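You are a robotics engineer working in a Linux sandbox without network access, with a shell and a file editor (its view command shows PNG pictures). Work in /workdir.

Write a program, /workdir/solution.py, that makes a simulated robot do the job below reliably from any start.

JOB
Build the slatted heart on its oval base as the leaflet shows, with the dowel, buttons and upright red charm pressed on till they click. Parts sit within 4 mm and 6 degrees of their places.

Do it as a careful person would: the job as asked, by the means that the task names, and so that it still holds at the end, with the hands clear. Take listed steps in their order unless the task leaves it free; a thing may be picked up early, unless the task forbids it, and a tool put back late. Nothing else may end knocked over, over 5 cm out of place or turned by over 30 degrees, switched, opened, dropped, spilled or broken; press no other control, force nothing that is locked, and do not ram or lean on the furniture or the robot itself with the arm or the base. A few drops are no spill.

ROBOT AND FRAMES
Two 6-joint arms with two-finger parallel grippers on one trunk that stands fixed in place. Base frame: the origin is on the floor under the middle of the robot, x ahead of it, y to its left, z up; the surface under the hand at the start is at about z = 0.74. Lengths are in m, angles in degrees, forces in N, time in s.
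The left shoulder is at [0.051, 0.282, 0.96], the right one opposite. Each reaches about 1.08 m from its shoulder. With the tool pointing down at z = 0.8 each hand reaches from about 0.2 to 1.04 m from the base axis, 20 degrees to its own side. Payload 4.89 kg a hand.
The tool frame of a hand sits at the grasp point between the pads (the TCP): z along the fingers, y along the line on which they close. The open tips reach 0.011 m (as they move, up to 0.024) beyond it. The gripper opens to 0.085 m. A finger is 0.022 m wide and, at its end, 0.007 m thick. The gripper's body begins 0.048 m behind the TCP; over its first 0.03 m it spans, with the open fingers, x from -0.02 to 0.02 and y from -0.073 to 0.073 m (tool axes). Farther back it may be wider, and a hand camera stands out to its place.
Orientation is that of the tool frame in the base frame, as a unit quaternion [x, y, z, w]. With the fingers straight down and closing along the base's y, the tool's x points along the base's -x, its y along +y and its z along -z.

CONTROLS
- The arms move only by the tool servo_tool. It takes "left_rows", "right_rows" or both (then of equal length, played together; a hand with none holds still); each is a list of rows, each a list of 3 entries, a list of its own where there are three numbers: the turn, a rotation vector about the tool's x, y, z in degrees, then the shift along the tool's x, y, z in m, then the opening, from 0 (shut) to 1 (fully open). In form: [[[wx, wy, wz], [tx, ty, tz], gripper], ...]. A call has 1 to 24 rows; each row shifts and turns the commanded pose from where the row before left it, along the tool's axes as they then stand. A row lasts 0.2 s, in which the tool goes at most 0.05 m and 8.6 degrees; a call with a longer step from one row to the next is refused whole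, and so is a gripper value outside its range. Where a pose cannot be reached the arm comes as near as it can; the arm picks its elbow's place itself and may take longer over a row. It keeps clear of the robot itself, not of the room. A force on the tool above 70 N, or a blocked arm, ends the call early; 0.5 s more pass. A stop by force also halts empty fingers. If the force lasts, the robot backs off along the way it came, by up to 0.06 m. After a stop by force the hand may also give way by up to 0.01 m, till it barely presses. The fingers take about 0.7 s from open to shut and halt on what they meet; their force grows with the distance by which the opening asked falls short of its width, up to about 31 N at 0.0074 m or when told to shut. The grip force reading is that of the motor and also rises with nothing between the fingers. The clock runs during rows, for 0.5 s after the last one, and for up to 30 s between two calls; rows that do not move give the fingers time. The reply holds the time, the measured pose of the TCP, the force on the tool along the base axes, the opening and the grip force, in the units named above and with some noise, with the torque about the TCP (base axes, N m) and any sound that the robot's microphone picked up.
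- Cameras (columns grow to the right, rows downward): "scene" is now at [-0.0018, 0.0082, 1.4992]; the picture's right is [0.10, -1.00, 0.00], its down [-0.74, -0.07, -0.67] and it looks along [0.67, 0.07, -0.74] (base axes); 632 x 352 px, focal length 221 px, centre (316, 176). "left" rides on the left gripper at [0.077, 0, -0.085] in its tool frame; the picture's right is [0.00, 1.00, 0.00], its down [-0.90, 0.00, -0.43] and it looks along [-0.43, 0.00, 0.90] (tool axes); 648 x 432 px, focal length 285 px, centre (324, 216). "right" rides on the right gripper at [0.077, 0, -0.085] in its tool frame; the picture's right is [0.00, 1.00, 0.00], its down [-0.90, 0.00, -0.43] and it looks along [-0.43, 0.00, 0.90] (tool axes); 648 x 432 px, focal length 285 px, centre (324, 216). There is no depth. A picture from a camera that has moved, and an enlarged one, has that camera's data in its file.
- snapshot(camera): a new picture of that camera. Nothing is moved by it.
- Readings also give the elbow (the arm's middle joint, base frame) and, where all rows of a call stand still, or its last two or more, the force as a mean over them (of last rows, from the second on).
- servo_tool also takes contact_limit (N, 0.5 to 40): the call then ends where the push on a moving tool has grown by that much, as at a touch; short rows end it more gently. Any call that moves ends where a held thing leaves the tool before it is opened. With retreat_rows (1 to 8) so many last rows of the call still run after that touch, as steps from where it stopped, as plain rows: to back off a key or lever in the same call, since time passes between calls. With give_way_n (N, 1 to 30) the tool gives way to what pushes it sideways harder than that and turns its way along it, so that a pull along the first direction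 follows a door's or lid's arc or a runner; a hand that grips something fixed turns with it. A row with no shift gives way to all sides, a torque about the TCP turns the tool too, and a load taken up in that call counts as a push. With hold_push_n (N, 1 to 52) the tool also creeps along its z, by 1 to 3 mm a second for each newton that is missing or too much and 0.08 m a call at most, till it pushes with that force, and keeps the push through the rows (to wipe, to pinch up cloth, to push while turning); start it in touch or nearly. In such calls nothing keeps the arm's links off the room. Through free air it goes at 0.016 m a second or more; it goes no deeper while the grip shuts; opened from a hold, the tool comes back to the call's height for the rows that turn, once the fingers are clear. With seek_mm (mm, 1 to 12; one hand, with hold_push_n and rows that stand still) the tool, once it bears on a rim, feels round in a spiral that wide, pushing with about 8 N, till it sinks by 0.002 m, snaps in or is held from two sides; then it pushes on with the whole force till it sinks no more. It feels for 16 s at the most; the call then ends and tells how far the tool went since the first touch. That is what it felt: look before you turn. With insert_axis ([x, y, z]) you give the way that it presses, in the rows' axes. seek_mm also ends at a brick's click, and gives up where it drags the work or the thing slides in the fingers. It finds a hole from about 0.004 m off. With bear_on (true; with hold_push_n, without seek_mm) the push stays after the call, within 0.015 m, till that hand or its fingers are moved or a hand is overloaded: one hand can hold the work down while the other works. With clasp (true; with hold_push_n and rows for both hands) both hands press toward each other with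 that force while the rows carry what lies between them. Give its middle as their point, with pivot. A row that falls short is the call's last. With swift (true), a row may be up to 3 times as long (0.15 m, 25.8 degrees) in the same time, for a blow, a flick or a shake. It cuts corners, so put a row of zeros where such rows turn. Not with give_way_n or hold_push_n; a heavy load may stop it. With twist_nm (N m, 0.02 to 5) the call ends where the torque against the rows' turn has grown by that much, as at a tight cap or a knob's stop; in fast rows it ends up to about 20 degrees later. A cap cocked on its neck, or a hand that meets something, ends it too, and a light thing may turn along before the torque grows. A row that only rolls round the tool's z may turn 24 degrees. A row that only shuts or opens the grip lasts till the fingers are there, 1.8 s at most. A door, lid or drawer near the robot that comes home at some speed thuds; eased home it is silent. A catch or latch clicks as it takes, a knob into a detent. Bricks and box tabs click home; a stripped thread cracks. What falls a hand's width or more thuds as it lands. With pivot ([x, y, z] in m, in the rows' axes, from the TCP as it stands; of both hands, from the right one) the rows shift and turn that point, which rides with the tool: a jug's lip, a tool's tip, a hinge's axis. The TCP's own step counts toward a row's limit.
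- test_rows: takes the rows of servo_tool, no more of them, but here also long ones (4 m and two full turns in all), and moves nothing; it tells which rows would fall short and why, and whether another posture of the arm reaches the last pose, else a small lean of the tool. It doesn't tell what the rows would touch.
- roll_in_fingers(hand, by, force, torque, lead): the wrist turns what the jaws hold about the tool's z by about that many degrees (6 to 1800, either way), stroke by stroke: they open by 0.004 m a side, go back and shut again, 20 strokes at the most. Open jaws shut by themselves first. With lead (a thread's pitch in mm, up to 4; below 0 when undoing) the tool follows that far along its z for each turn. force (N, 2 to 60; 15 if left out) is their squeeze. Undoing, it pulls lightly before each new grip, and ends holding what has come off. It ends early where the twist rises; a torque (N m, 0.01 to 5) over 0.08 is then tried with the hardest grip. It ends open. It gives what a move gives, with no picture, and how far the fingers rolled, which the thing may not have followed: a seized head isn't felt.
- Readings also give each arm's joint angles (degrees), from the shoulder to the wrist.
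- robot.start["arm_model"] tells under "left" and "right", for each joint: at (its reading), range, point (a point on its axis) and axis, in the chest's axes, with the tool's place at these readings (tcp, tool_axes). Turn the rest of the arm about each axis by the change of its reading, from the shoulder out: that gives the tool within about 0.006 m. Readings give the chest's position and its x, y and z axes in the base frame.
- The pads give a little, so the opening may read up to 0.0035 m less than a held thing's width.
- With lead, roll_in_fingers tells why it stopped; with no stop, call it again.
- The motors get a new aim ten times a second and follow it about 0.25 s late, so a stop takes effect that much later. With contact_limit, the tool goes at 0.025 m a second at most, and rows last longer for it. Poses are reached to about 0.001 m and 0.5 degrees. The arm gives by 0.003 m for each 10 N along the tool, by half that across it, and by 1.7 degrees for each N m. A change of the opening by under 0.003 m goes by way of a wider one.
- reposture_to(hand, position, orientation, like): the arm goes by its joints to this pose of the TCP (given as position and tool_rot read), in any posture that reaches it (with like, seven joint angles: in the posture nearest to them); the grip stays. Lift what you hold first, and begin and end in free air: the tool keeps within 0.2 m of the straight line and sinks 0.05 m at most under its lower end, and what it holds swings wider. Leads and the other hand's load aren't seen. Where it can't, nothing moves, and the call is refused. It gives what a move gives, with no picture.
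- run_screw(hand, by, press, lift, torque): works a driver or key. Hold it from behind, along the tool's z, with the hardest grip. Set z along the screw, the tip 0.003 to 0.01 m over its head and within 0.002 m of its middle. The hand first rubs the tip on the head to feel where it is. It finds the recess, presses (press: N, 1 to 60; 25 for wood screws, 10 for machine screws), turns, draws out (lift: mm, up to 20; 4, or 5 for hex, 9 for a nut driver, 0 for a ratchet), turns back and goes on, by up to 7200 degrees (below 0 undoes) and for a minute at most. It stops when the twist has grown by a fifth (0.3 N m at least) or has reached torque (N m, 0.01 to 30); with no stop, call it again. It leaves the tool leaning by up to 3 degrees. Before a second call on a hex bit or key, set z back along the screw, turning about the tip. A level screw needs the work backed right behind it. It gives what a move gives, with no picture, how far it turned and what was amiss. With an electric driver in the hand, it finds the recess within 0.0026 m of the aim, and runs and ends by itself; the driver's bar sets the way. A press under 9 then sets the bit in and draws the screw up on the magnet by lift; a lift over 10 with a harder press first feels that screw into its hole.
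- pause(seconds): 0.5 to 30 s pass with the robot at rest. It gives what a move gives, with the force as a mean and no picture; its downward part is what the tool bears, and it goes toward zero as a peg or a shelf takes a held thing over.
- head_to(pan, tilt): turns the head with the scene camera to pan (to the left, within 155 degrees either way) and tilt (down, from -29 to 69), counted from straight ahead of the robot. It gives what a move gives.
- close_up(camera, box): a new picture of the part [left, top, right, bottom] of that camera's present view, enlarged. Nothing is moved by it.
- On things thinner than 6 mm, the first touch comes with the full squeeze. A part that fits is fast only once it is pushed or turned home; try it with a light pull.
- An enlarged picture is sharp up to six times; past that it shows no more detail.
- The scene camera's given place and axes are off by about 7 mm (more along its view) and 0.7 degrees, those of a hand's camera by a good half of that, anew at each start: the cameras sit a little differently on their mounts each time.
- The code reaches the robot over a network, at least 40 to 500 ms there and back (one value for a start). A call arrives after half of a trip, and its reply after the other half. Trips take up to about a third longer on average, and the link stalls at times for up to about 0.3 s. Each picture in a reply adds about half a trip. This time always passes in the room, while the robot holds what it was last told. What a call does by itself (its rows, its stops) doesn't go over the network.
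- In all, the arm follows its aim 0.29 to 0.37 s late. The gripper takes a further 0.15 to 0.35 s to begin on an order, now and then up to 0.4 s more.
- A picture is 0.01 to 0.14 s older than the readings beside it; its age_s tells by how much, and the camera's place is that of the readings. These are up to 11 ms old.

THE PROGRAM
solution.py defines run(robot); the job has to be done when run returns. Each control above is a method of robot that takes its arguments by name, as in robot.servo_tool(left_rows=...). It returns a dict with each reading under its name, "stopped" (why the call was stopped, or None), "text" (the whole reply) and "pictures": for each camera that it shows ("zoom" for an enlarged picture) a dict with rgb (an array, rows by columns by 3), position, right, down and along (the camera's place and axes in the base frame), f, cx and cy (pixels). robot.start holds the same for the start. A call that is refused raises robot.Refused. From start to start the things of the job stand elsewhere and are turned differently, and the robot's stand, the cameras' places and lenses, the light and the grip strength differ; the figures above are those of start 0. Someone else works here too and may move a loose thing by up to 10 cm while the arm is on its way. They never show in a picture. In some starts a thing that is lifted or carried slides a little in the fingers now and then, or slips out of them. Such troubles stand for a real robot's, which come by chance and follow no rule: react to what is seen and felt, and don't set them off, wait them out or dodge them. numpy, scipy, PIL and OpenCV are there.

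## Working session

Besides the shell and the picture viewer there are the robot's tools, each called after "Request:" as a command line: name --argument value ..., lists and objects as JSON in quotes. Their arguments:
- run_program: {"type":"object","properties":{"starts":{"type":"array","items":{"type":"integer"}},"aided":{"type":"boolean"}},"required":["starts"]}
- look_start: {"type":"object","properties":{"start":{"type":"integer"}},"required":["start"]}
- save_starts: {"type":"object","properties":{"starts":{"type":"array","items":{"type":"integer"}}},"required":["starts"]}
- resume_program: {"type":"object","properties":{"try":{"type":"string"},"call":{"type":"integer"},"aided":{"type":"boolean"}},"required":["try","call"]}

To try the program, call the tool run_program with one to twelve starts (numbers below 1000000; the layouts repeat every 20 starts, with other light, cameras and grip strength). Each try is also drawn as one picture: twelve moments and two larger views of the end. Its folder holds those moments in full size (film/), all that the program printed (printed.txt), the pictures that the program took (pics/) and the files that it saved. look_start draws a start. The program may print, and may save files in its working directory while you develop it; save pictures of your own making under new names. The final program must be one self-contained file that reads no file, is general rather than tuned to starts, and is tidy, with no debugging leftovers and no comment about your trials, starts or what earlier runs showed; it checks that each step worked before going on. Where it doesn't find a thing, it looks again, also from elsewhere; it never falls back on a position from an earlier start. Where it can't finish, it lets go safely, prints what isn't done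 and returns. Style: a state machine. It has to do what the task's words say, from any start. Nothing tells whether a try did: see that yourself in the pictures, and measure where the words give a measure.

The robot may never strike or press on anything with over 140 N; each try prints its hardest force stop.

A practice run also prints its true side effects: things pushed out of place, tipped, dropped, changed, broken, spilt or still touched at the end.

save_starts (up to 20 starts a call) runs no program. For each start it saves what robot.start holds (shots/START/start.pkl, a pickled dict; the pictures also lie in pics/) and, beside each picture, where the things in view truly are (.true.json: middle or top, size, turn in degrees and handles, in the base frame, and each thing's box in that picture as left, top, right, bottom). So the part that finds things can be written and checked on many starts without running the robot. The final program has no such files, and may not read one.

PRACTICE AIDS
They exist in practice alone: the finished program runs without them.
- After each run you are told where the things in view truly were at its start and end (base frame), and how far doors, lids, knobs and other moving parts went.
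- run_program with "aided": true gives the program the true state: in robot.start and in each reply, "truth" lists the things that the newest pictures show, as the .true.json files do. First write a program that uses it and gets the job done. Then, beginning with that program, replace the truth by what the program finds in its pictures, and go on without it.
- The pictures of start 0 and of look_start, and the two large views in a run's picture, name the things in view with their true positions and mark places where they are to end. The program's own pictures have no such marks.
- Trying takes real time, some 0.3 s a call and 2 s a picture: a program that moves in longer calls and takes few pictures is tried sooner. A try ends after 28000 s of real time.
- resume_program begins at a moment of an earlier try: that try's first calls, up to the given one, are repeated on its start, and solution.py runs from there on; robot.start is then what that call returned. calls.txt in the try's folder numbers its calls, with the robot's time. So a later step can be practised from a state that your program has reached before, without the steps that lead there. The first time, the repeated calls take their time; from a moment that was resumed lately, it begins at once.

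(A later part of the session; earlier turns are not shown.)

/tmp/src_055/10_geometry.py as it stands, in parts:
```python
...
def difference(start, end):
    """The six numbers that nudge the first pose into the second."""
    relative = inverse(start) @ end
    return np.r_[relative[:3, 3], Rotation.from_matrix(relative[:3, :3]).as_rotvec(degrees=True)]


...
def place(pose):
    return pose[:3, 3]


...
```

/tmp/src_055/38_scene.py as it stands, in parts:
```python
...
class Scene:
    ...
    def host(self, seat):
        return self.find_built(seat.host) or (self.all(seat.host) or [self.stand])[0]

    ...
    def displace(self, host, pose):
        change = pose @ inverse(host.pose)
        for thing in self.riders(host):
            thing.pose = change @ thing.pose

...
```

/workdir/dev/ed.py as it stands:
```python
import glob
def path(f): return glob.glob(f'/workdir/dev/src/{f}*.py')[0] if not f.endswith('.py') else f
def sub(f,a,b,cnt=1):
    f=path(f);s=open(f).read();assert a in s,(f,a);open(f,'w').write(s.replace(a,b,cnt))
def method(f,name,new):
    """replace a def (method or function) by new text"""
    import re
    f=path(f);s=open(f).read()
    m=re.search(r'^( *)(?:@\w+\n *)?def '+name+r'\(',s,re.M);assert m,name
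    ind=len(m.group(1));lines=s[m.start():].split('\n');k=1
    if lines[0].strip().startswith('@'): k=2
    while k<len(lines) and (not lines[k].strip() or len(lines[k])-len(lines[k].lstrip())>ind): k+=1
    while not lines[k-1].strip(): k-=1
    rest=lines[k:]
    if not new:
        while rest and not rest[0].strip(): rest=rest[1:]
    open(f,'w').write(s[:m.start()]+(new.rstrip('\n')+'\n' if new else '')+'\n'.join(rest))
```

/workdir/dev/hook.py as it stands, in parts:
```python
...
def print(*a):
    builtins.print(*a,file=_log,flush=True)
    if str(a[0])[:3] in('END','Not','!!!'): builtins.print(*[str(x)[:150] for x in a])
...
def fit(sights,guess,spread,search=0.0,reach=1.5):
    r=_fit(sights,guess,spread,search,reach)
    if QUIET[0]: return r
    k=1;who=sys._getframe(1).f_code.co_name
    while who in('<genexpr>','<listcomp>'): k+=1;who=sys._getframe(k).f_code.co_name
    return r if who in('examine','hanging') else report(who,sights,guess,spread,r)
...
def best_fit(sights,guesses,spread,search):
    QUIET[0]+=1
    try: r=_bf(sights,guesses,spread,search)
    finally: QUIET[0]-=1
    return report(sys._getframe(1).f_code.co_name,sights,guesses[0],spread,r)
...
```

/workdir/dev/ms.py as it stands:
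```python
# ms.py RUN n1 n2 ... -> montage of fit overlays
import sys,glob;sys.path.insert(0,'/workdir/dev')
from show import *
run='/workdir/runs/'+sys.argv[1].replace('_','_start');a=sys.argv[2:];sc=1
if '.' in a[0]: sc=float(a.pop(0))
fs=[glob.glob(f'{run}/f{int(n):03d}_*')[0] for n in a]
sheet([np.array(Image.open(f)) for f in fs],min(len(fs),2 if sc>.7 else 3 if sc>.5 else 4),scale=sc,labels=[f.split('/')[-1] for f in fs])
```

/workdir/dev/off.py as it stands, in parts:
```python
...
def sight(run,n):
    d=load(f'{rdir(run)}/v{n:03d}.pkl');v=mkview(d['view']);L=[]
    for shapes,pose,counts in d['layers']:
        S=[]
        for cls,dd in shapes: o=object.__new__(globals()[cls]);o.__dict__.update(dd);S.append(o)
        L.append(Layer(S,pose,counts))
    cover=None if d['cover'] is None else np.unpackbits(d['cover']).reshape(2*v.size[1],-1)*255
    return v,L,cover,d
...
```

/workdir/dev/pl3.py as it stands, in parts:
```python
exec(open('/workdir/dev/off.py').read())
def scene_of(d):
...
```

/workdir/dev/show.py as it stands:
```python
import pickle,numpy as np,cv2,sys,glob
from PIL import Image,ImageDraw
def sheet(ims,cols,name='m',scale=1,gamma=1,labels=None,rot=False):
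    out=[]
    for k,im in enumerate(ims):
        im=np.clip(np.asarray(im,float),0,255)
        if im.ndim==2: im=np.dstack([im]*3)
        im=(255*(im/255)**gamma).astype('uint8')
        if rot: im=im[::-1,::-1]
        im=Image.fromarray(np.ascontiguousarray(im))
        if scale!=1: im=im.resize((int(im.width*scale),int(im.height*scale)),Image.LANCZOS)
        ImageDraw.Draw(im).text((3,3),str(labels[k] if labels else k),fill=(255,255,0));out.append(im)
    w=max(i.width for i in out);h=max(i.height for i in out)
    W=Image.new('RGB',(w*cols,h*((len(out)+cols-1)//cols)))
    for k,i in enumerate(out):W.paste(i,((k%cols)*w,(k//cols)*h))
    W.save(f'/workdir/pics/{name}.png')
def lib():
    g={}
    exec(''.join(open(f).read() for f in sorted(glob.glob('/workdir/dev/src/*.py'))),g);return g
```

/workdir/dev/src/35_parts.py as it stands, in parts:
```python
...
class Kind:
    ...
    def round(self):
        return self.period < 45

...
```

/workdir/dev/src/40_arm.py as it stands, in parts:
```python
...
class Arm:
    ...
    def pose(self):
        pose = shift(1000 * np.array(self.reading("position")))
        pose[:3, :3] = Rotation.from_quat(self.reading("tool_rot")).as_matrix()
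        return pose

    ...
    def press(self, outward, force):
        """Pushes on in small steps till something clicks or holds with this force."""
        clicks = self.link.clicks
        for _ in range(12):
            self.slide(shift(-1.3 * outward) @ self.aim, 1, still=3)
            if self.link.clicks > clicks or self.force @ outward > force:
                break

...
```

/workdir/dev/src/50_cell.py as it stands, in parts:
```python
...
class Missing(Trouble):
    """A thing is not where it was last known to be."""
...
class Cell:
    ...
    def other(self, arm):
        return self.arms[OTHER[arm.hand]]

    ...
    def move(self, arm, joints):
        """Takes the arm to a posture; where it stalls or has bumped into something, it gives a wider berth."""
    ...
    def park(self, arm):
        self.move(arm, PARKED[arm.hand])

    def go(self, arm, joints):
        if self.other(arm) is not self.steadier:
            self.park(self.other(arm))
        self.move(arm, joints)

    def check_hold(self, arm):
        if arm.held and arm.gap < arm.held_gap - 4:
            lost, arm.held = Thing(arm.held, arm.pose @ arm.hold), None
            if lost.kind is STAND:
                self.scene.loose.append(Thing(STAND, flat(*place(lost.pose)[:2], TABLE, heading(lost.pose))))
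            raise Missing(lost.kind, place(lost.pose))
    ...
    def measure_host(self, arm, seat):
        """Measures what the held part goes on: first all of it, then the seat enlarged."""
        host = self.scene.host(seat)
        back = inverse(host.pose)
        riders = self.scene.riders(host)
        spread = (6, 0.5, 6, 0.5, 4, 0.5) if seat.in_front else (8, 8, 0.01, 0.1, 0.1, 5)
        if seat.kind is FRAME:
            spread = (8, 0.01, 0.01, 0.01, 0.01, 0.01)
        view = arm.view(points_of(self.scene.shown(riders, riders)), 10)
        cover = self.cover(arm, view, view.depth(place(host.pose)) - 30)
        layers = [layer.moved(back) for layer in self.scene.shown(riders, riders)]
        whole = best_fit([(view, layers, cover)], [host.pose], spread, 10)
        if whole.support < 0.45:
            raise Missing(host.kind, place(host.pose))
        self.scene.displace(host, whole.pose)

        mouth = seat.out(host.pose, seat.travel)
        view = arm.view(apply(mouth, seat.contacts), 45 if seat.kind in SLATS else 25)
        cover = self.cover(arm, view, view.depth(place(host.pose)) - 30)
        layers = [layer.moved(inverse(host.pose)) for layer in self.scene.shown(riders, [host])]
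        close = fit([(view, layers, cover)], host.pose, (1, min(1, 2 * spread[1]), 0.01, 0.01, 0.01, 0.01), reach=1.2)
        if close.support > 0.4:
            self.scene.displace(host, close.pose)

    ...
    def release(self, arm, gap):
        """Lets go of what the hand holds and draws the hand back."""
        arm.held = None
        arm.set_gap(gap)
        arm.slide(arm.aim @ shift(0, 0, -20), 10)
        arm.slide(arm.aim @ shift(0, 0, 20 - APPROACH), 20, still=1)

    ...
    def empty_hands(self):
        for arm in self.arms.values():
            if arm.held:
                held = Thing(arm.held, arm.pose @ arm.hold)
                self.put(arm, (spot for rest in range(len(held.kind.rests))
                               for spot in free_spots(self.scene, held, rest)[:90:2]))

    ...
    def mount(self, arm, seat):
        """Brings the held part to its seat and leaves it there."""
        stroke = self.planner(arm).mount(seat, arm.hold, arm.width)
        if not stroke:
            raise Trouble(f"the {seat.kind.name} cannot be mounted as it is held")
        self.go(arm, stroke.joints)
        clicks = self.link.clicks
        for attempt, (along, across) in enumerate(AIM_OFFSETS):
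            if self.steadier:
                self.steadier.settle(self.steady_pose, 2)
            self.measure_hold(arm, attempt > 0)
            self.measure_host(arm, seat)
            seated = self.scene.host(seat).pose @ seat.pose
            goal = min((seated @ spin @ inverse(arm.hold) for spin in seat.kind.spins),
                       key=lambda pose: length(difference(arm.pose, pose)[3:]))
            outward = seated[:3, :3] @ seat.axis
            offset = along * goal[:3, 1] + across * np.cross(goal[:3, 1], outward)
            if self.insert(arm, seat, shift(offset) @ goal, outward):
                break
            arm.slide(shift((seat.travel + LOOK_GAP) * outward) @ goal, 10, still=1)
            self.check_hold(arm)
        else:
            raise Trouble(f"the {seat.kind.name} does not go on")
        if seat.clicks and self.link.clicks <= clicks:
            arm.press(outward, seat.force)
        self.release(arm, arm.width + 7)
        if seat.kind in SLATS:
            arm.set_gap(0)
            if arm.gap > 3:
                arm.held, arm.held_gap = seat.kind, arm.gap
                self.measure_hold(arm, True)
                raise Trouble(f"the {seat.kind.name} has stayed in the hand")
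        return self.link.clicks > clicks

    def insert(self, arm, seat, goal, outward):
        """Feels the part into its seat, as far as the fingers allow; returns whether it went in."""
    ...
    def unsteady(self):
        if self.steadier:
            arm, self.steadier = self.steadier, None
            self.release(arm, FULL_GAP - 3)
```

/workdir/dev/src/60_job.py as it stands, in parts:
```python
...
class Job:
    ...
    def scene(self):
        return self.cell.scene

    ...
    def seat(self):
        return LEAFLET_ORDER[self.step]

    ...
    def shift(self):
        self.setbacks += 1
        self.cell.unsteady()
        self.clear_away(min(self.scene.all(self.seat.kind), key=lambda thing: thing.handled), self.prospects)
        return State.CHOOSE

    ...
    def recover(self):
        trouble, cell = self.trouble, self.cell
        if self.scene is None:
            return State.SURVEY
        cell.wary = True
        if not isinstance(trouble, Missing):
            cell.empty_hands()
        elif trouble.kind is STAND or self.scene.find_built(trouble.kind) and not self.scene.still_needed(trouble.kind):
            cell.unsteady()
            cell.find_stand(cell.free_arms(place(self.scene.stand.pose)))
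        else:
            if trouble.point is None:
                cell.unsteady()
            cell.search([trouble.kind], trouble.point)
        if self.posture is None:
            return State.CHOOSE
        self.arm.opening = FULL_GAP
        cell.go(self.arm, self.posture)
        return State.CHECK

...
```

```bash
cd /workdir; cat > /tmp/e.py <<'E'
exec(open('/workdir/dev/ed.py').read())
method('50','go','''    def go(self, arm, joints):
        """Takes the arm to a posture with the other arm out of the way; by its own parking place if need be."""
        if self.other(arm) is not self.steadier:
            self.park(self.other(arm))
        try:
            self.move(arm, joints)
        except NoWay:
            self.park(arm)
            self.move(arm, joints)
''')
sub('60','''        if not isinstance(trouble, Missing):
            cell.empty_hands()
''','''        if not isinstance(trouble, Missing):
            if isinstance(trouble, NoWay):
                cell.unsteady()
            cell.empty_hands()
''')
E
python3 /tmp/e.py; sed -n '/INJECT drop/,$p' runs/056_start29/log.txt | cut -c1-170 | head -70; ls runs/056_start29/pics | tail -150 | head -60 | grep png | tr '\n' ' '; cat dev/src/37_spotting.py
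```

```text
INJECT drop black slat 11 17 [506. 101. 867.]
   gap 0.0 -> 0.0
Could not put the part in its place: the black slat is not where it was.
== recover step 8 #543 t1102.5 cpu47
== choose step 8 #563 t1147.3 cpu50
Could not decide what comes next: the black slat is not where it was.
== recover step 8 #563 t1147.3 cpu50
== choose step 8 #600 t1250.8 cpu54
Could not decide what comes next: the black slat is not where it was.
== recover step 8 #600 t1250.8 cpu54
== choose step 8 #632 t1329.4 cpu59
Could not decide what comes next: the black slat is not where it was.
== recover step 8 #632 t1329.4 cpu59
== choose step 8 #665 t1424.6 cpu63
Could not decide what comes next: the black slat is not where it was.
== recover step 8 #665 t1424.6 cpu63
== choose step 8 #700 t1511.8 cpu68
Could not decide what comes next: the black slat is not where it was.
== recover step 8 #700 t1511.8 cpu68
== choose step 8 #734 t1607.4 cpu73
Could not decide what comes next: the black slat is not where it was.
== recover step 8 #734 t1607.4 cpu73
== choose step 8 #768 t1683.9 cpu77
Could not decide what comes next: the black slat is not where it was.
== recover step 8 #768 t1683.9 cpu77
== choose step 8 #800 t1780.7 cpu81
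Could not decide what comes next: the black slat is not where it was.
== recover step 8 #800 t1780.7 cpu81
== choose step 8 #836 t1860.6 cpu85
Could not decide what comes next: the black slat is not where it was.
== recover step 8 #836 t1860.6 cpu85
== choose step 8 #872 t1964.6 cpu90
Could not decide what comes next: the black slat is not where it was.
== recover step 8 #872 t1964.6 cpu90
== choose step 8 #907 t2050.7 cpu95
Could not decide what comes next: the black slat is not where it was.
== recover step 8 #907 t2050.7 cpu95
== choose step 8 #938 t2141.1 cpu100
Could not decide what comes next: the black slat is not where it was.
== give_up step 8 #938 t2141.1 cpu100
Not done: black slat, button, button, button, button, button, button, button, button, charm.
END step 8 clicks 1 calls 940 t 2148.8
780_left.png 784_right.png 787_right.png 791_left.png 793_left.png 796_right.png 799_right.png 803_right.png 806_right.png 809_left.png 811_left.png 814_right.png 817_right.png 821_left.png 823_left.png 826_right.png 829_right.png 832_left.png 834_left.png 836_left.png 838_left.png 841_right.png 844_left.png 846_left.png 848_left.png 851_right.png 855_right.png 859_left.png 861_left.png 864_right.png # ----------------------------------------------- spotting things by their colour

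def colour_masks(view, hidden):
    """Which pixels have which of the parts' colours, judged against the table's grey."""
    logs = np.log(cv2.GaussianBlur(view.rgb, (0, 0), 0.7) + 3)
    tint, light = logs[..., ::2] - logs[..., 1:2], logs.mean(2)
    bright = ~hidden & (light > np.percentile(light[~hidden], 30))
    samples = tint[bright][::29]
    closeness = np.exp(-(cdist(samples[::11], samples) / 0.025) ** 2)
    grey = np.average(samples, 0, closeness[np.argmax(closeness.sum(1) / (1 + 4 * length(samples[::11])))])
    red, blue = (tint - grey).transpose(2, 0, 1)
    around = cv2.medianBlur((40 * light).astype(np.uint8), 101) / 40
    level = np.median(light[bright & (length(tint - grey) < 0.04)])
    return {"green": (red < -0.055) & (blue < -0.05),
            "wood": (red - blue > 0.16) & (red > 0.03) & (red < 0.45),
            "red": red > 0.6,
            "blue": (blue - red > 0.33) & (red < -0.08),
            "purple": (red > 0.08) & (red < 0.6) & (blue > 0.27),
            "black": (light < level - 0.7) & (np.abs(red) < 0.15) & (blue > -0.05) & (blue < 0.25),
            "white": (light > np.maximum(around, level - 0.04) + 0.14) & (np.abs(red) < 0.07) & (np.abs(blue) < 0.11)}


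def silhouette(view, layers, pose=np.eye(4)):
    """How much of each pixel the layers cover."""
    canvas = (draw(view, layers, pose)[0] > 0).astype(np.float32)
    return cv2.resize(canvas, tuple(view.size), interpolation=cv2.INTER_AREA)


def best_match(view, signal, window, kind, poses):
    """Slides the kind's silhouettes over a window of the signal, which is 1 on its colour,
    -1 on others and 0 where unknown. Returns the best match's quality and pose."""
    best = (-1.0, None)
    corners = points_of(kind.layers)
    for pose in poses:
        pixels = view.project(apply(pose, corners))
        low, high = np.floor(pixels.min(0)).astype(int) - 4, np.ceil(pixels.max(0)).astype(int) + 5
        if (high - low > view.size).any():
            continue
        shape = silhouette(view.cropped(low, high), kind.layers, pose)
        kernel = shape - 0.8 * (cv2.dilate(shape, np.ones((7, 7))) - cv2.dilate(shape, np.ones((3, 3))))
        play = np.maximum(window[1] - window[0] - (high - low), 0) // 2 + 6 + (high - low) // 6
        first = (window[0] + window[1] - (high - low)) // 2 - play
        part = cv2.warpAffine(signal, np.c_[np.eye(2), -first], tuple(high - low + 2 * play))
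        _, score, _, at = cv2.minMaxLoc(cv2.matchTemplate(part, kernel, cv2.TM_CCORR))
        if score / np.abs(kernel).sum() > best[0]:
            middle = apply(pose, corners.mean(0))
            moved = view.on_level(view.project(middle) + first + at - low, middle[2])
            best = score / np.abs(kernel).sum(), shift(moved - middle) @ pose
    return best


def spot(view, mask, hidden, zone, kinds, level):
    """Explains the blobs of one colour that lie in the zone by things of these kinds."""
    signal = np.where(hidden, 0, np.where(mask, 1, -1)).astype(np.float32)
    labels = cv2.connectedComponents((mask & ~hidden).astype(np.uint8))[1]
    sizes = np.bincount(labels.ravel())
    inside = np.bincount(labels[zone], minlength=len(sizes))
    found = []
    for label in np.flatnonzero((inside >= np.maximum(12, 0.6 * sizes))[1:]) + 1:
        pixels = np.argwhere(labels == label)[:, ::-1]
        for kind in kinds:
            corners = apply(kind.rests[0], points_of(kind.layers))
            for _ in range(kind.count):
                pixels = pixels[signal[tuple(pixels.T[::-1])] > 0]
                if len(pixels) < 12:
                    break
                middle = view.on_level(pixels.mean(0), TABLE + 5 + corners[:, 2].mean())
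                lying = shift(-corners.mean(0) * (1, 1, 0)) @ kind.rests[0]
                poses = [flat(*middle[:2], level(kind, middle), yaw) @ lying for yaw in kind.headings(0, 6)]
                area = silhouette(view, kind.layers, poses[0]).sum()
                if view.depth(middle) < 100 or not 0.45 * area < len(pixels) < 6 * area:
                    break
                quality, pose = best_match(view, signal, (pixels.min(0), pixels.max(0)), kind, poses)
                if quality < (0.7 if kind.round else 0.55):
                    break
                signal[cv2.dilate(silhouette(view, kind.layers, pose), np.ones((3, 3))) > 0.1] = 0
                found.append(Thing(kind, pose, quality))
    return found


def find_trays(looks):
    """The trays that the pictures show, from right to left; a look is (view, cover)."""
    sights, spotted = [], []
    for view, cover in looks:
        hidden = cover[::2, ::2] > 0
        green = colour_masks(view, hidden)["green"].astype(np.uint8)
        green = cv2.morphologyEx(cv2.morphologyEx(green, cv2.MORPH_OPEN, np.ones((3, 3))), cv2.MORPH_CLOSE, np.ones((9, 9)))
        cv2.drawContours(green, cv2.findContours(green, cv2.RETR_EXTERNAL, cv2.CHAIN_APPROX_SIMPLE)[0], -1, 1, -1)
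        spotted += spot(view, green > 0, hidden, ~hidden, [TRAY], lambda kind, point: TABLE)
        painted = copy.copy(view)
        painted.rgb = np.dstack([60 * green] * 3).astype(np.float32)
        sights.append((painted, TRAY.layers, cover))
    trays = []
    for tray in sorted(spotted, key=lambda thing: -thing.quality):
        if all(length(place(tray.pose) - place(other.pose)) > 200 for other in trays):
            pose = fit(sights, tray.pose, (10, 10, 0.1, 0.1, 0.1, 4), reach=8).pose
            trays.append(Thing(TRAY, flat(*place(pose)[:2], TABLE, heading(pose) % 180 - 180)))
    return sorted(trays[:2], key=lambda tray: tray.pose[1, 3])


def greenness(view):
    """The view with all but the trays' hue taken out, so that shadows make no edges."""
    logs = np.log(cv2.GaussianBlur(view.rgb, (0, 0), 2.0) + 3)
    painted = copy.copy(view)
    painted.rgb = np.dstack([450 * (logs[..., 1] - logs[..., ::2].mean(2))] * 3)
    return painted


def find_table_edge(looks, trays):
    """The x at which the table ends in front of the trays."""
    corners = np.vstack([points_of(tray.layers()) for tray in trays])
    xs = corners[:, 0].min() - np.arange(0, 100, 2)
    points = np.array([[(x, y, TABLE) for y in np.linspace(corners[:, 1].min(), corners[:, 1].max(), 60)] for x in xs])
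    worth = np.zeros(len(xs))
    for view, cover in looks:
        logs = np.log(cv2.GaussianBlur(view.rgb, (0, 0), 1.0) + 3)
        logs[cover[::2, ::2] > 0] = logs[[0, -1]] = logs[:, [0, -1]] = np.nan
        outer, inner = (pick_out(logs, view.project(points + step * X)) for step in (-3, 3))
        worth += np.nansum(np.minimum(length(outer - inner), 0.25), 1)
    return xs[np.argmax(worth)]


def find_leaflet(looks, middle):
    """Tries places for the leaflet behind the middle of the trays; returns the best fit."""
    corners = points_of(LEAFLET.layers)[[0, 1, 3, 2]]
    outline = np.vstack([np.linspace(a, b, 14)[1:-1] for a, b in sides_of(corners)])
    poses = np.array([flat(middle[0] + x, middle[1] + y, TABLE, yaw) for x in range(260, 440, 8)
                      for y in range(-160, 161, 8) for yaw in range(-111, -68, 3)])
    points = [carried(poses, corners.mean(0) + (outline - corners.mean(0)) * grown) for grown in (0.975, 1.025)]
    worth = np.zeros(len(poses))
    for view, cover in looks:
        light = np.log(cv2.GaussianBlur(view.rgb.mean(2), (0, 0), 1.5) + 3)
        light[cover[::2, ::2] > 0] = light[[0, -1]] = light[:, [0, -1]] = np.nan
        inner, outer = (pick_out(light, view.project(ring)) for ring in points)
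        worth += np.nansum(np.clip(inner - outer, -0.1, 0.15), 1)
    sights = [(view, LEAFLET.layers, cover) for view, cover in looks]
    return max((fit(sights, poses[k], (20, 20, 0.1, 0.1, 0.1, 4), reach=10) for k in np.argsort(-worth)[:12:4]),
               key=lambda found: found.support)
```

View /workdir/runs/056_start29/film.png

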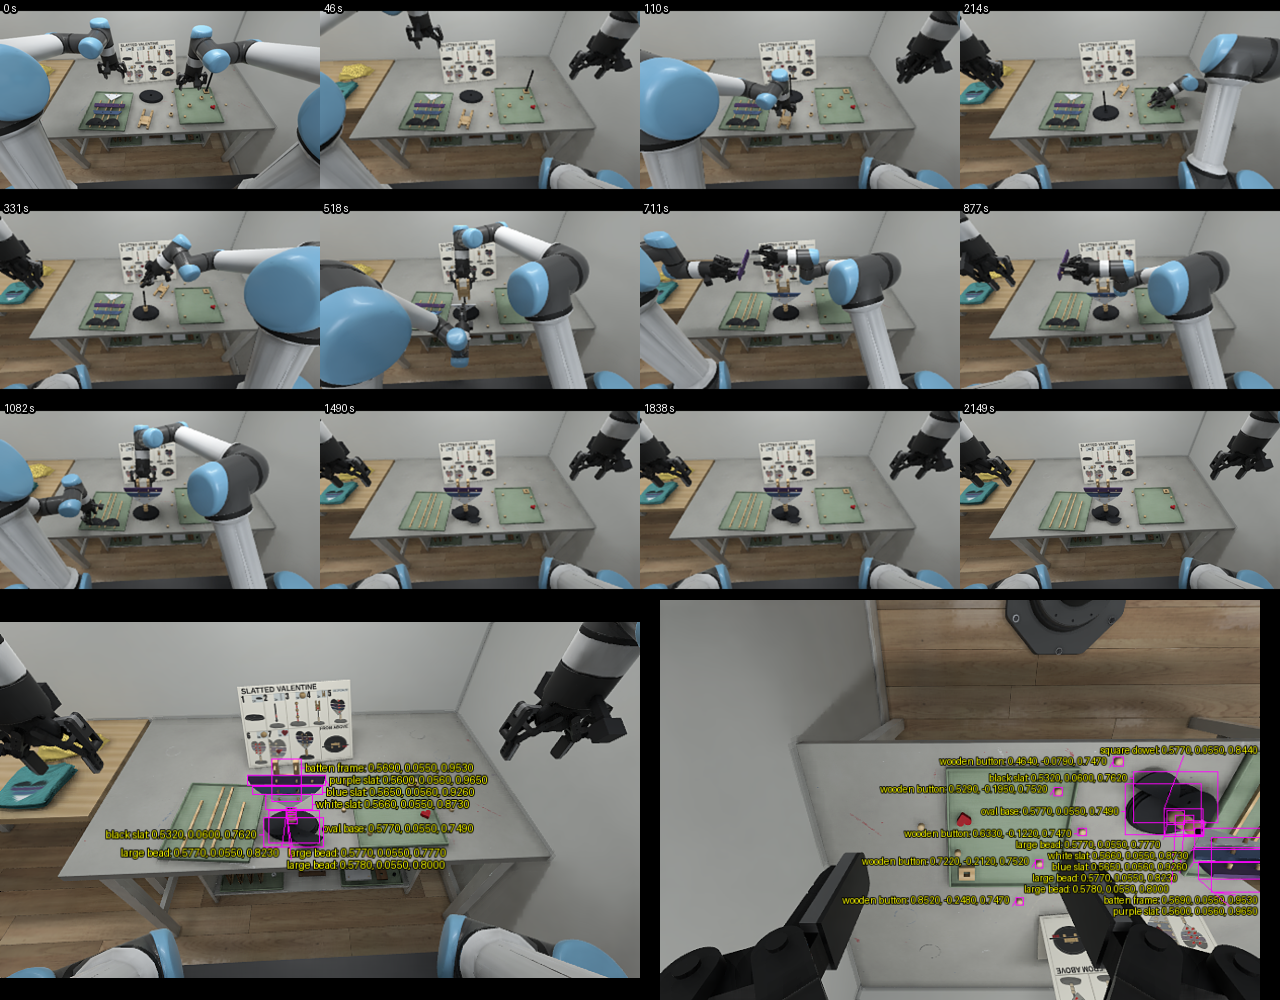

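```bash
cd /workdir; sed -n '/== fetch step 15/,/== fetch step 16/p' runs/056_start37/log.txt | cut -c1-180 | head -70; echo; sed -n '/== fetch step 4/,/== fetch step 5/p' runs/056_start39/log.txt | cut -c1-180 | head -70; grep -c "SHORT\|!!!" runs/056_start*/log.txt
```

```text
== fetch step 15 #717 t1454.6 cpu88
  fit105 #719 locate s1.00 d [ 1.61  1.23  0.   -0.    0.    0.  ] at [ 317.1 -536.9  740. ]
  fit106 #719 measure_trays s0.96 d [ 0.41  0.38  0.   -0.    0.   -0.13] at [ 485.  -395.2  740. ]
hole 1.09
   #725 t1476.4 r n7 p [ 321.  -534.3  768.6] F [-0.5, 0.0, 0.6] g 0.0269    | o [ 565.1 -134.9 1003.8]
   gap 6.0 -> 0.0151
== mount step 15 #728 t1481.0 cpu89
  fit107 #730 measure_hold s0.97 d [-0.03  0.01 -0.02 -0.    0.4  -0.  ] at [ 483.2 -105.   892.7]
  fit108 #731 measure_host s0.81 d [-1.01 -0.38 -0.08  0.29  0.22  0.02] at [ 565.  -134.   952.7]
  fit109 #732 measure_host s0.72 d [ 0.76 -0.16 -0.    0.    0.    0.  ] at [ 565.  -134.8  952.5]
   #738 t1500.0 r n14 p [ 509.5 -105.5  894. ] F [0.0, 0.0, 0.6] g 0.0151  STOP row 14   | o [ 566.3 -135.  1003.9]
   #739 t1511.9 r n3 p [ 517.6 -105.1  893.4] F [-2.7, 0.0, 0.1] g 0.0151  STOP row 3 (  it sank and bears again, or is held from two sides; the com | o [ 568.5 -134.8 1005.8]
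   #740 t1514.5 r n8 p [ 517.5 -105.   893.5] F [-1.8, -0.1, 0.4] g 0.0151    | o [ 568.4 -134.7 1005.8]
   #745 t1525.4 r n1 p [ 519.1 -104.9  893.7] F [0.1, 0.0, -0.6] g 0.0227 thud   | o [ 568.5 -134.7 1006.7]
== check step 15 #747 t1528.4 cpu89
  fit110 #748 misfit s0.24 d [ 4.5   3.37 -0.57 -0.02  0.03  0.  ] at [ 543.3 -111.4  895.2]
misfit None
  fit111 #749 measure_host s0.77 d [-0.63  2.68 -6.94  0.81 -1.33 -0.18] at [ 571.8 -134.3  955.3]
  fit112 #750 measure_host s0.64 d [ 0.68  0.19 -0.    0.   -0.    0.  ] at [ 571.8 -135.   955.5]
  fit113 #751 misfit s0.24 d [ 3.17  2.54 -0.89  0.01  0.    0.  ] at [ 551.9 -109.7  897.1]
misfit None
Could not see that the part sits: the button is not where it was.
== recover step 15 #751 t1528.4 cpu91
== choose step 15 #754 t1536.5 cpu91
== fetch step 15 #754 t1536.5 cpu96
  fit114 #760 locate s0.74 d [-0.57 16.19 -0.   -0.   -0.   -1.43] at [ 572.9 -134.4  740. ]
Could not pick the next part up: the frame cannot be held.
== recover step 15 #760 t1554.8 cpu96
== choose step 15 #760 t1554.8 cpu96
== fetch step 15 #760 t1554.8 cpu99
  fit115 #763 locate s0.50 d [-1.22 -0.43 -0.   -0.    0.   -0.68] at [ 572.5 -133.2  740. ]
  fit116 #767 locate s0.21 d [ 9.31 -2.75  0.    0.    0.    0.52] at [ 571.7 -115.7  740. ]
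  fit117 #771 locate s0.78 d [-2.2  -5.12 -0.    0.    0.   -3.03] at [ 572.8 -133.2  740. ]
   #779 t1601.7 r n9 p [ 583.6 -133.3  955.9] F [-1.0, -0.5, -0.1] g 0.0821    | o [ 376.4  400.  1189. ]
   gap 58.0 -> 0.0678
  fit118 #786 locate s0.97 d [-4.98 -0.84  0.    0.   -0.   -0.  ] at [ 459.5 -147.7  740. ]
hole 1.06
   #789 t1623.4 l n7 p [ 458.5 -152.7  767.9] F [0.1, 0.6, 0.8] g 0.0272    | o [ 583.8 -133.4  956. ]
   gap 6.0 -> 0.0161
== mount step 15 #792 t1628.4 cpu101
  fit119 #795 measure_hold s1.00 d [ 0.52  0.02 -0.01  0.    0.24 -0.  ] at [ 502.6 -103.3  894. ]
  fit120 #796 measure_host s0.84 d [-0.54 -0.75  1.64  1.07  0.98 -0.5 ] at [ 580.2 -133.1  953.3]
  fit121 #797 measure_host s0.77 d [ 0.31 -1.   -0.    0.    0.    0.  ] at [ 580.2 -133.4  952.3]
   #800 t1644.7 l n13 p [ 527.6 -103.7  898.1] F [-0.6, 0.2, -1.3] g 0.0161    | o [ 583.7 -133.4  956. ]
   #804 t1652.7 l n5 p [ 532.1 -103.8  898.1] F [-0.7, -1.7, 0.1] g 0.0161 snap   | o [ 583.9 -133.2  956.1]
== check step 15 #807 t1657.3 cpu102
  fit122 #808 misfit s0.98 d [-0.22  1.44 -0.98  0.08 -0.1   0.  ] at [ 559.3 -104.9  893.1]
misfit [1.5 0.1]
== choose step 16 #808 t1657.3 cpu102
== fetch step 16 #808 t1657.3 cpu106

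== fetch step 4 #169 t296.4 cpu14
  fit24 #172 locate s0.77 d [-0.39 -1.73 -0.   -0.   -0.01 -0.56] at [556.3   3.2 740. ]
  fit25 #175 locate s0.90 d [-0.06 -1.31  0.   -0.   -0.    2.3 ] at [ 488.5 -269.7  745. ]
   #182 t321.0 r n12 p [ 498.2 -267.4  765.8] F [0.1, 0.2, -0.2] g 0.0792    | o [ 380.4  400.1 1189.3]
   gap 58.0 -> 0.0683
== mount step 4 #185 t325.5 cpu14
  fit26 #190 measure_hold s0.85 d [-0.39 -0.03  0.01 -0.05 -0.42 -0.09] at [ 556.3    3.5 1018.3]
  fit27 #190 measure_hold s0.87 d [ 0.15  0.    0.67 -0.07  0.19 -0.09] at [ 557.1    3.5 1018.3]
  fit28 #191 measure_host s0.38 d [-0.38  0.    0.   -0.   -0.    0.  ] at [556.3   3.6 740. ]
Could not put the part in its place: the base with its dowel is not where it was.
== recover step 4 #191 t338.1 cpu15
  fit29 #196 locate s0.76 d [-0.22  2.07 -0.   -0.   -0.    0.52] at [558.4   3.5 740. ]
== choose step 4 #196 t354.3 cpu15
== mount step 4 #196 t354.3 cpu15
  fit30 #201 measure_hold s0.80 d [ 0.09  0.07  0.01 -0.03 -0.08 -0.05] at [ 560.1    1.8 1019.1]
  fit31 #201 measure_hold s0.87 d [ 0.46  0.07  0.68 -0.03  0.46 -0.05] at [ 560.8    1.9 1019. ]
  fit32 #202 measure_host s0.00 d [ 0.  0.  0.  0. -0. -0.] at [558.4   3.5 740. ]
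Could not put the part in its place: the base with its dowel is not where it was.
== recover step 4 #202 t368.2 cpu16
  fit33 #207 locate s0.75 d [ 0.22 -0.18 -0.   -0.   -0.    0.04] at [558.2   3.2 740. ]
== choose step 4 #207 t384.3 cpu16
== mount step 4 #207 t384.3 cpu16
  fit34 #212 measure_hold s0.75 d [ 0.19 -0.02  0.01  0.    0.08 -0.02] at [ 557.2    2.2 1018.7]
  fit35 #212 measure_hold s0.87 d [ 0.42 -0.02  0.79 -0.    0.49  0.  ] at [ 558.     2.2 1018.4]
  fit36 #213 measure_host s0.38 d [-0.33 -0.   -0.    0.   -0.    0.  ] at [558.2   3.6 740. ]
Could not put the part in its place: the base with its dowel is not where it was.
== recover step 4 #213 t398.3 cpu17
  fit37 #218 locate s0.74 d [-0.24 -0.11 -0.   -0.   -0.   -0.04] at [558.1   3.5 740. ]
== choose step 4 #218 t414.3 cpu17
== mount step 4 #218 t414.3 cpu17
  fit38 #223 measure_hold s0.89 d [ 0.08  0.01  0.03 -0.02  0.06 -0.02] at [ 555.8    3.1 1017.9]
  fit39 #224 measure_host s0.55 d [-0.18 -0.    0.    0.   -0.   -0.  ] at [558.1   3.7 740. ]
  fit40 #225 measure_host s0.48 d [-0.02 -0.    0.    0.   -0.    0.  ] at [558.1   3.7 740. ]
   #229 t437.8 r n16 p [544.6   3.2 971. ] F [-0.5, 0.3, 0.3] g 0.0683    | o [ 379.3  399.1 1190.9]
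   #230 t439.7 r n5 p [544.6   3.7 953.4] F [0.0, -1.1, 0.2] g 0.0683    | o [ 379.3  399.1 1190.9]
   #231 t441.8 r n6 p [544.4   3.9 944.9] F [1.3, 0.1, -0.6] g 0.0683    | o [ 379.3  399.1 1191. ]
== check step 4 #234 t446.0 cpu18
  fit41 #235 misfit s0.88 d [ 0.06 -1.4  -0.05 -0.08 -0.03 -0.12] at [566.6   4.  952.6]
misfit [1.4 0.2]
== choose step 5 #235 t446.0 cpu18
== fetch step 5 #235 t446.0 cpu19
runs/056_start20/log.txt:0
runs/056_start23/log.txt:0
runs/056_start24/log.txt:0
runs/056_start26/log.txt:0
runs/056_start27/log.txt:0
runs/056_start29/log.txt:0
runs/056_start31/log.txt:0
runs/056_start32/log.txt:0
runs/056_start34/log.txt:0
runs/056_start36/log.txt:0
runs/056_start37/log.txt:0
runs/056_start39/log.txt:0
```

```bash
cd /workdir; python3 dev/ms.py 056_39 0.6 28 32 36 39 40 41; cp pics/m.png pics/m1.png; python3 dev/ms.py 056_37 0.6 107 108 109 110 111 112
```

```text
(no output)
```

View /workdir/pics/m1.png

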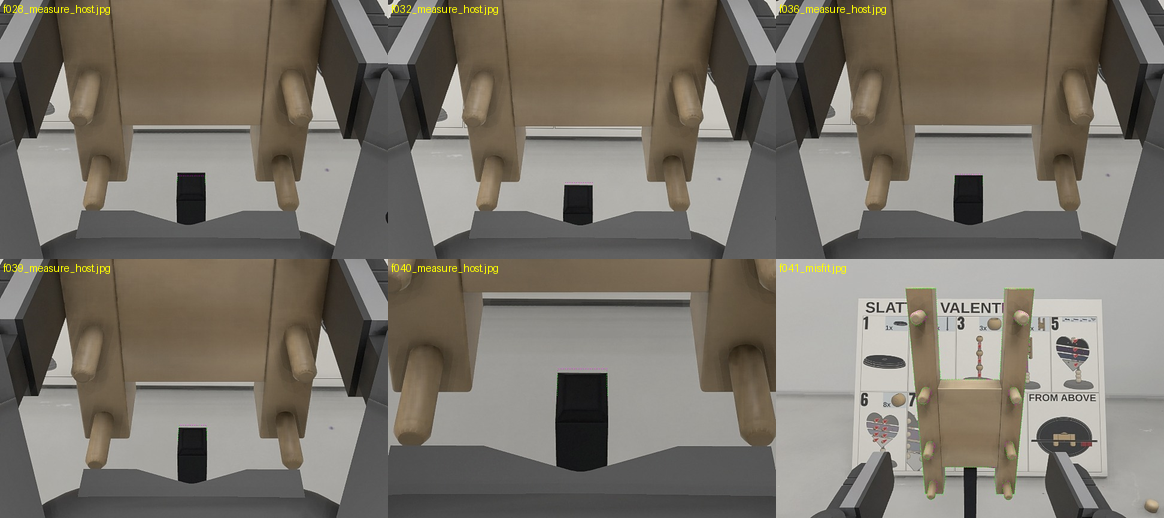

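View /workdir/pics/m.png

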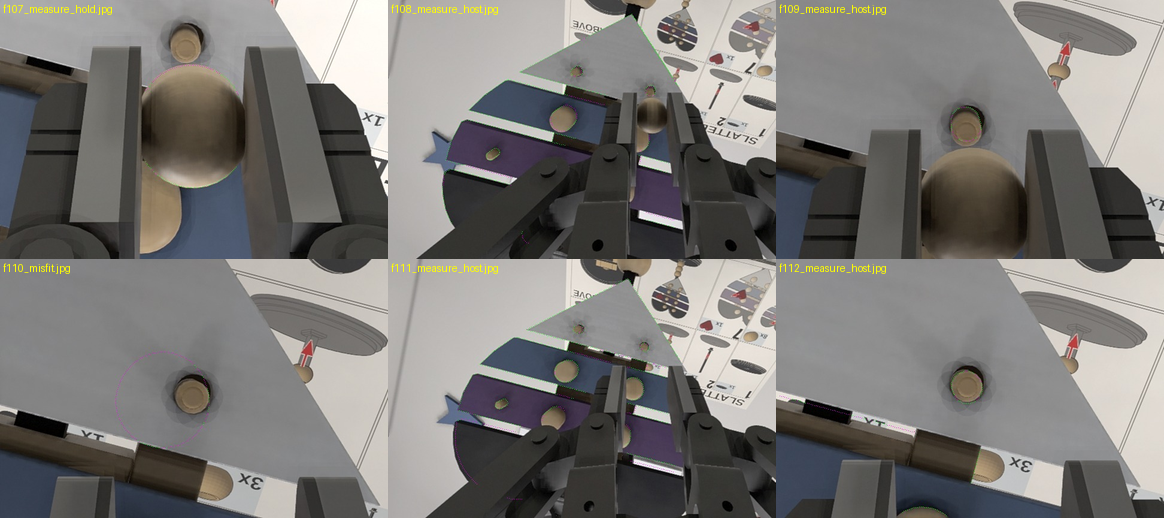

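```bash
cd /workdir; for r in runs/04[0-9]_start* runs/05[0-6]_start*; do [ -f $r/log.txt ] || continue; awk -v r=$(basename $r) '/^== /{st=$4; what=$2} what=="mount" && (st>=9||st==0) && /sank|felt|held from|gave up|found no/ {print r,"seek",st} /^== push/ && (st>=9||st==0) {print r,"PUSH",st}  /base with its dowel is not/ {print r,"hostmiss",st}' $r/log.txt; done | awk '{k=$1; a[k]=a[k]" "$2$3} END{for(k in a) print k,a[k]}' | sort; ls -d runs/04[0-9]_start* runs/05[0-6]_start* | wc -l; for r in runs/05[356]_start*; do sed -n '/== mount step 4/,/== check step 4/p' $r/log.txt | grep measure_host | head -1 | cut -c1-60; done | awk '{print $4}' | sort | tr '\n' ' '
```

```text
040_start9  seek14 seek15
041_start3  seek13 seek14 seek16
041_start5  seek0
041_start6  seek0
041_start7  seek0
042_start0  seek0 hostmiss1
042_start12  seek0
042_start2  PUSH13
042_start3  seek0 hostmiss2
042_start8  seek0 seek10
043_start1  seek0
043_start10  seek0
043_start13  seek0
043_start15  seek0
043_start19  seek0 hostmiss1
043_start3  seek0
043_start4  seek0 seek9 seek15
047_start18  PUSH10 seek13 PUSH13
049_start2  seek15
051_start4  PUSH16
052_start10  PUSH16
053_start61  seek0 seek11 seek13
053_start65  seek0
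053_start66  seek0 PUSH14 seek17
053_start68  seek15
053_start69  seek0 seek12 seek15
053_start72  seek0
053_start73  seek0
053_start74  seek0 seek16
053_start76  seek14
054_start61  seek0
054_start66  seek0
054_start72  seek0
055_start10  seek0
055_start17  seek0
055_start2  seek0
055_start28  seek0
055_start3  seek0
055_start33  seek0
055_start7  seek0
056_start23  seek0
056_start24  seek0
056_start26  seek0 PUSH10
056_start27  seek14
056_start32  seek13 seek14 seek16
056_start36  seek14
056_start37  seek15
056_start39  hostmiss4 hostmiss4 hostmiss4 seek11
84
s0.38 s0.58 s0.62 s0.78 s0.78 s0.82 s0.91 s0.94 s0.96 s0.96 s0.96 s0.96 s0.96 s0.97 s0.97 s0.97 s0.97 s0.97 s0.97 s0.97 s0.97 s0.97 s0.97 s0.98 s0.99 s0.99 s0.99 s1.00 s1.00 s1.00 s1.00 s1.00 s1.00 s1.00 s1.00 s1.00 
```

```bash
cd /workdir; cat > /tmp/e.py <<'E'
exec(open('/workdir/dev/ed.py').read())
sub('50','''            spread = (8, 0.01, 0.01, 0.01, 0.01, 0.01)
''','''            spread = (8, 0.01, 2, 0.01, 0.01, 0.01)
''')
sub('50','''            raise Missing(host.kind, place(host.pose))
        self.scene.displace(host, whole.pose)
''','''            raise Missing(host.kind, place(host.pose))
        if not seat.in_front:
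            whole.pose[2, 3] = host.pose[2, 3]
        self.scene.displace(host, whole.pose)
''')
sub('50','''            if self.insert(arm, seat, shift(offset) @ goal, outward):
                break
''','''            if self.insert(arm, seat, shift(offset) @ goal, outward):
                if seat.clicks and self.link.clicks <= clicks:
                    arm.press(outward, seat.force)
                if self.link.clicks > clicks or not (seat.clicks and seat.in_front) or attempt > 1:
                    break
''')
sub('50','''        if seat.clicks and self.link.clicks <= clicks:
            arm.press(outward, seat.force)
        self.release(arm, arm.width + 7)
''','''        self.release(arm, arm.width + 7)
''')
sub('50','''"""Brings the held part to its seat and leaves it there."""''','''"""Brings the held part to its seat and leaves it there; returns whether it clicked.
        A button or charm that does not click is aimed anew before it is let go."""''')
E
python3 /tmp/e.py
cat > /tmp/t.py <<'E'
exec(open('/workdir/dev/off.py').read())
import re,os
for r in sorted(glob.glob('/workdir/runs/056_start*')):
    run=os.path.basename(r).replace('start','');txt=open(r+'/log.txt').read()
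    for m in re.finditer(r'== mount step 4 .*?fit(\d+) #\d+ measure_host s([\d.]+)',txt,re.S):
        v,L,cover,d=sight(run,int(m[1]))
        f=best_fit([(v,L,cover)],[d['guess']],(8,.01,2,.01,.01,.01),10)
        print(run,m[2],round(f.support,2),difference(d['guess'],d['pose'])[:3],difference(d['guess'],f.pose)[:3])
E
python3 /tmp/t.py; cat dev/build.sh; cat dev/sm.sh; cat dev/fin.sh
```

```text
056_20 0.96 0.99 [-0.27  0.   -0.  ] [-0.26  0.   -0.41]
056_23 0.97 0.98 [-0.24 -0.   -0.  ] [-0.24 -0.   -0.16]
056_24 0.78 0.9 [ 0.  0. -0.] [ 0.    0.   -0.37]
056_26 0.82 1.0 [ 0.01  0.   -0.  ] [ 0.01  0.   -0.39]
056_27 0.97 0.99 [0.33 0.   0.  ] [0.32 0.   0.04]
056_29 0.96 0.96 [-0.09  0.   -0.  ] [-0.1   0.   -0.19]
056_31 0.99 1.0 [-0.23 -0.   -0.  ] [-0.23  0.   -0.14]
056_32 0.94 0.92 [ 0.1 -0.  -0. ] [ 0.1   0.   -0.13]
056_34 1.00 1.0 [-1.08 -0.   -0.  ] [-1.09 -0.   -0.19]
056_36 0.97 0.98 [-0.13  0.   -0.  ] [-0.13  0.   -0.3 ]
056_37 1.00 1.0 [0.12 0.   0.  ] [0.12 0.   0.2 ]
056_39 0.38 1.0 [-0.38  0.    0.  ] [-0.38  0.    1.59]
056_39 0.00 0.0 [0. 0. 0.] [0. 0. 0.]
056_39 0.38 1.0 [-0.33 -0.   -0.  ] [-0.38 -0.   -0.6 ]
056_39 0.55 1.0 [-0.18 -0.    0.  ] [-0.18 -0.   -1.1 ]
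#!/bin/bash
# build.sh [extra files...]  -> solution.py
cd /workdir
cat dev/src/*.py "$@" > solution.py
python3 -c "import ast;ast.parse(open('solution.py').read())"
#!/bin/bash
# sm.sh RUN : troubles per start
for d in /workdir/runs/$1_*; do echo "## $(basename $d) $(grep ^END $d/log.txt)"; awk '/^== /{s=$4} /^Could|Error|thud|left the tool|^Not/{print "  s" s, $0}' $d/log.txt | sed 's/ p \[.*\] F \[.*\] g / /; s/| o \[.*//' | cut -c1-140 | uniq -c | head -${2:-8}; done
#!/bin/bash
# fin.sh RUN : clicks, pushes and the last measures per start
for d in /workdir/runs/$1_*; do echo "$(basename $d) snaps $(grep -c ' snap ' $d/log.txt) pushes $(grep -c '^== push' $d/log.txt) thuds $(grep -c ' thud ' $d/log.txt) short $(grep -c SHORT $d/log.txt) | charm $(grep ^misfit $d/log.txt | tail -1) | $(grep ^twist $d/log.txt | cut -c1-10| tr '\n' ' ') | $(grep -E '^The heart|^Not done' $d/log.txt) | $(grep -i 'hardest' $d/*.txt | tail -1 | cut -c1-100)"; done
```

```bash
cd /workdir; cp -r dev/src /tmp/src_057; dev/build.sh dev/hook.py; tail -30 dev/hook.py
```

```text
Cell.lies_face_down=fd
_sh=shows_hole
def shows_hole(view,point):
    print('hole',np.round(np.divide(*(pick_out(view.rgb, view.project(point + at_height(circle(radius), 0))).mean() for radius in (1.3, 5))),2));return _sh(view,point)
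_bf=best_fit;QUIET=[0]
def best_fit(sights,guesses,spread,search):
    QUIET[0]+=1
    try: r=_bf(sights,guesses,spread,search)
    finally: QUIET[0]-=1
    return report(sys._getframe(1).f_code.co_name,sights,guesses[0],spread,r)
def restore(robot,d):
    robot.start['pictures']={h:dict(d['lens'][h],rgb=np.zeros((432,648,3))) for h in HANDS}
    if 'left_position' not in robot.start: robot.start.update(robot.pause(seconds=.5),pictures=robot.start['pictures'])
    job=Job(robot);c=job.cell;NCALL[0]=d['call']
    for h,a in c.arms.items():
        a.__dict__.update(d['arms'][h]);a.held=KINDS.get(a.held)
    q=d['scene'];s=c.scene=Scene([Thing(TRAY,p) for p in q['trays']],q['leaflet'],q.get('edge',q['trays'][0][0,3]-208));s.dowel_in_holder=q['dih']
    s.loose=[Thing(KINDS[n],p,k) for n,p,k in q['loose']];s.built=[Thing(KINDS[n],p) for n,p in q['built']]
    job.step,job.site=d['step'],d['site'];job.clicks_due=c.link.clicks=d.get('clicks',0);job.fastened=[(LEAFLET_ORDER[k],c.arms[h],p) for k,h,p in d.get('fastened',[])];c.steadier=c.arms.get(d['steadier']);job.arm=c.arms.get(d['arm']);c.steady_pose=c.steadier and c.steadier.pose
    return job
def run(robot):
    if globals().get('RESUME'):
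        import base64
        job=restore(robot,pickle.loads(base64.b64decode(RESUME)));job.run(State.CHOOSE)
    else:
        job=Job(robot)
        try: job.run()
        except Exception:
            import traceback;print(traceback.format_exc());print('!!! crash')
    print('END step',job.step,'clicks',job.cell.link.clicks,'calls',NCALL[0],'t',job.cell.link.last['time'])
```

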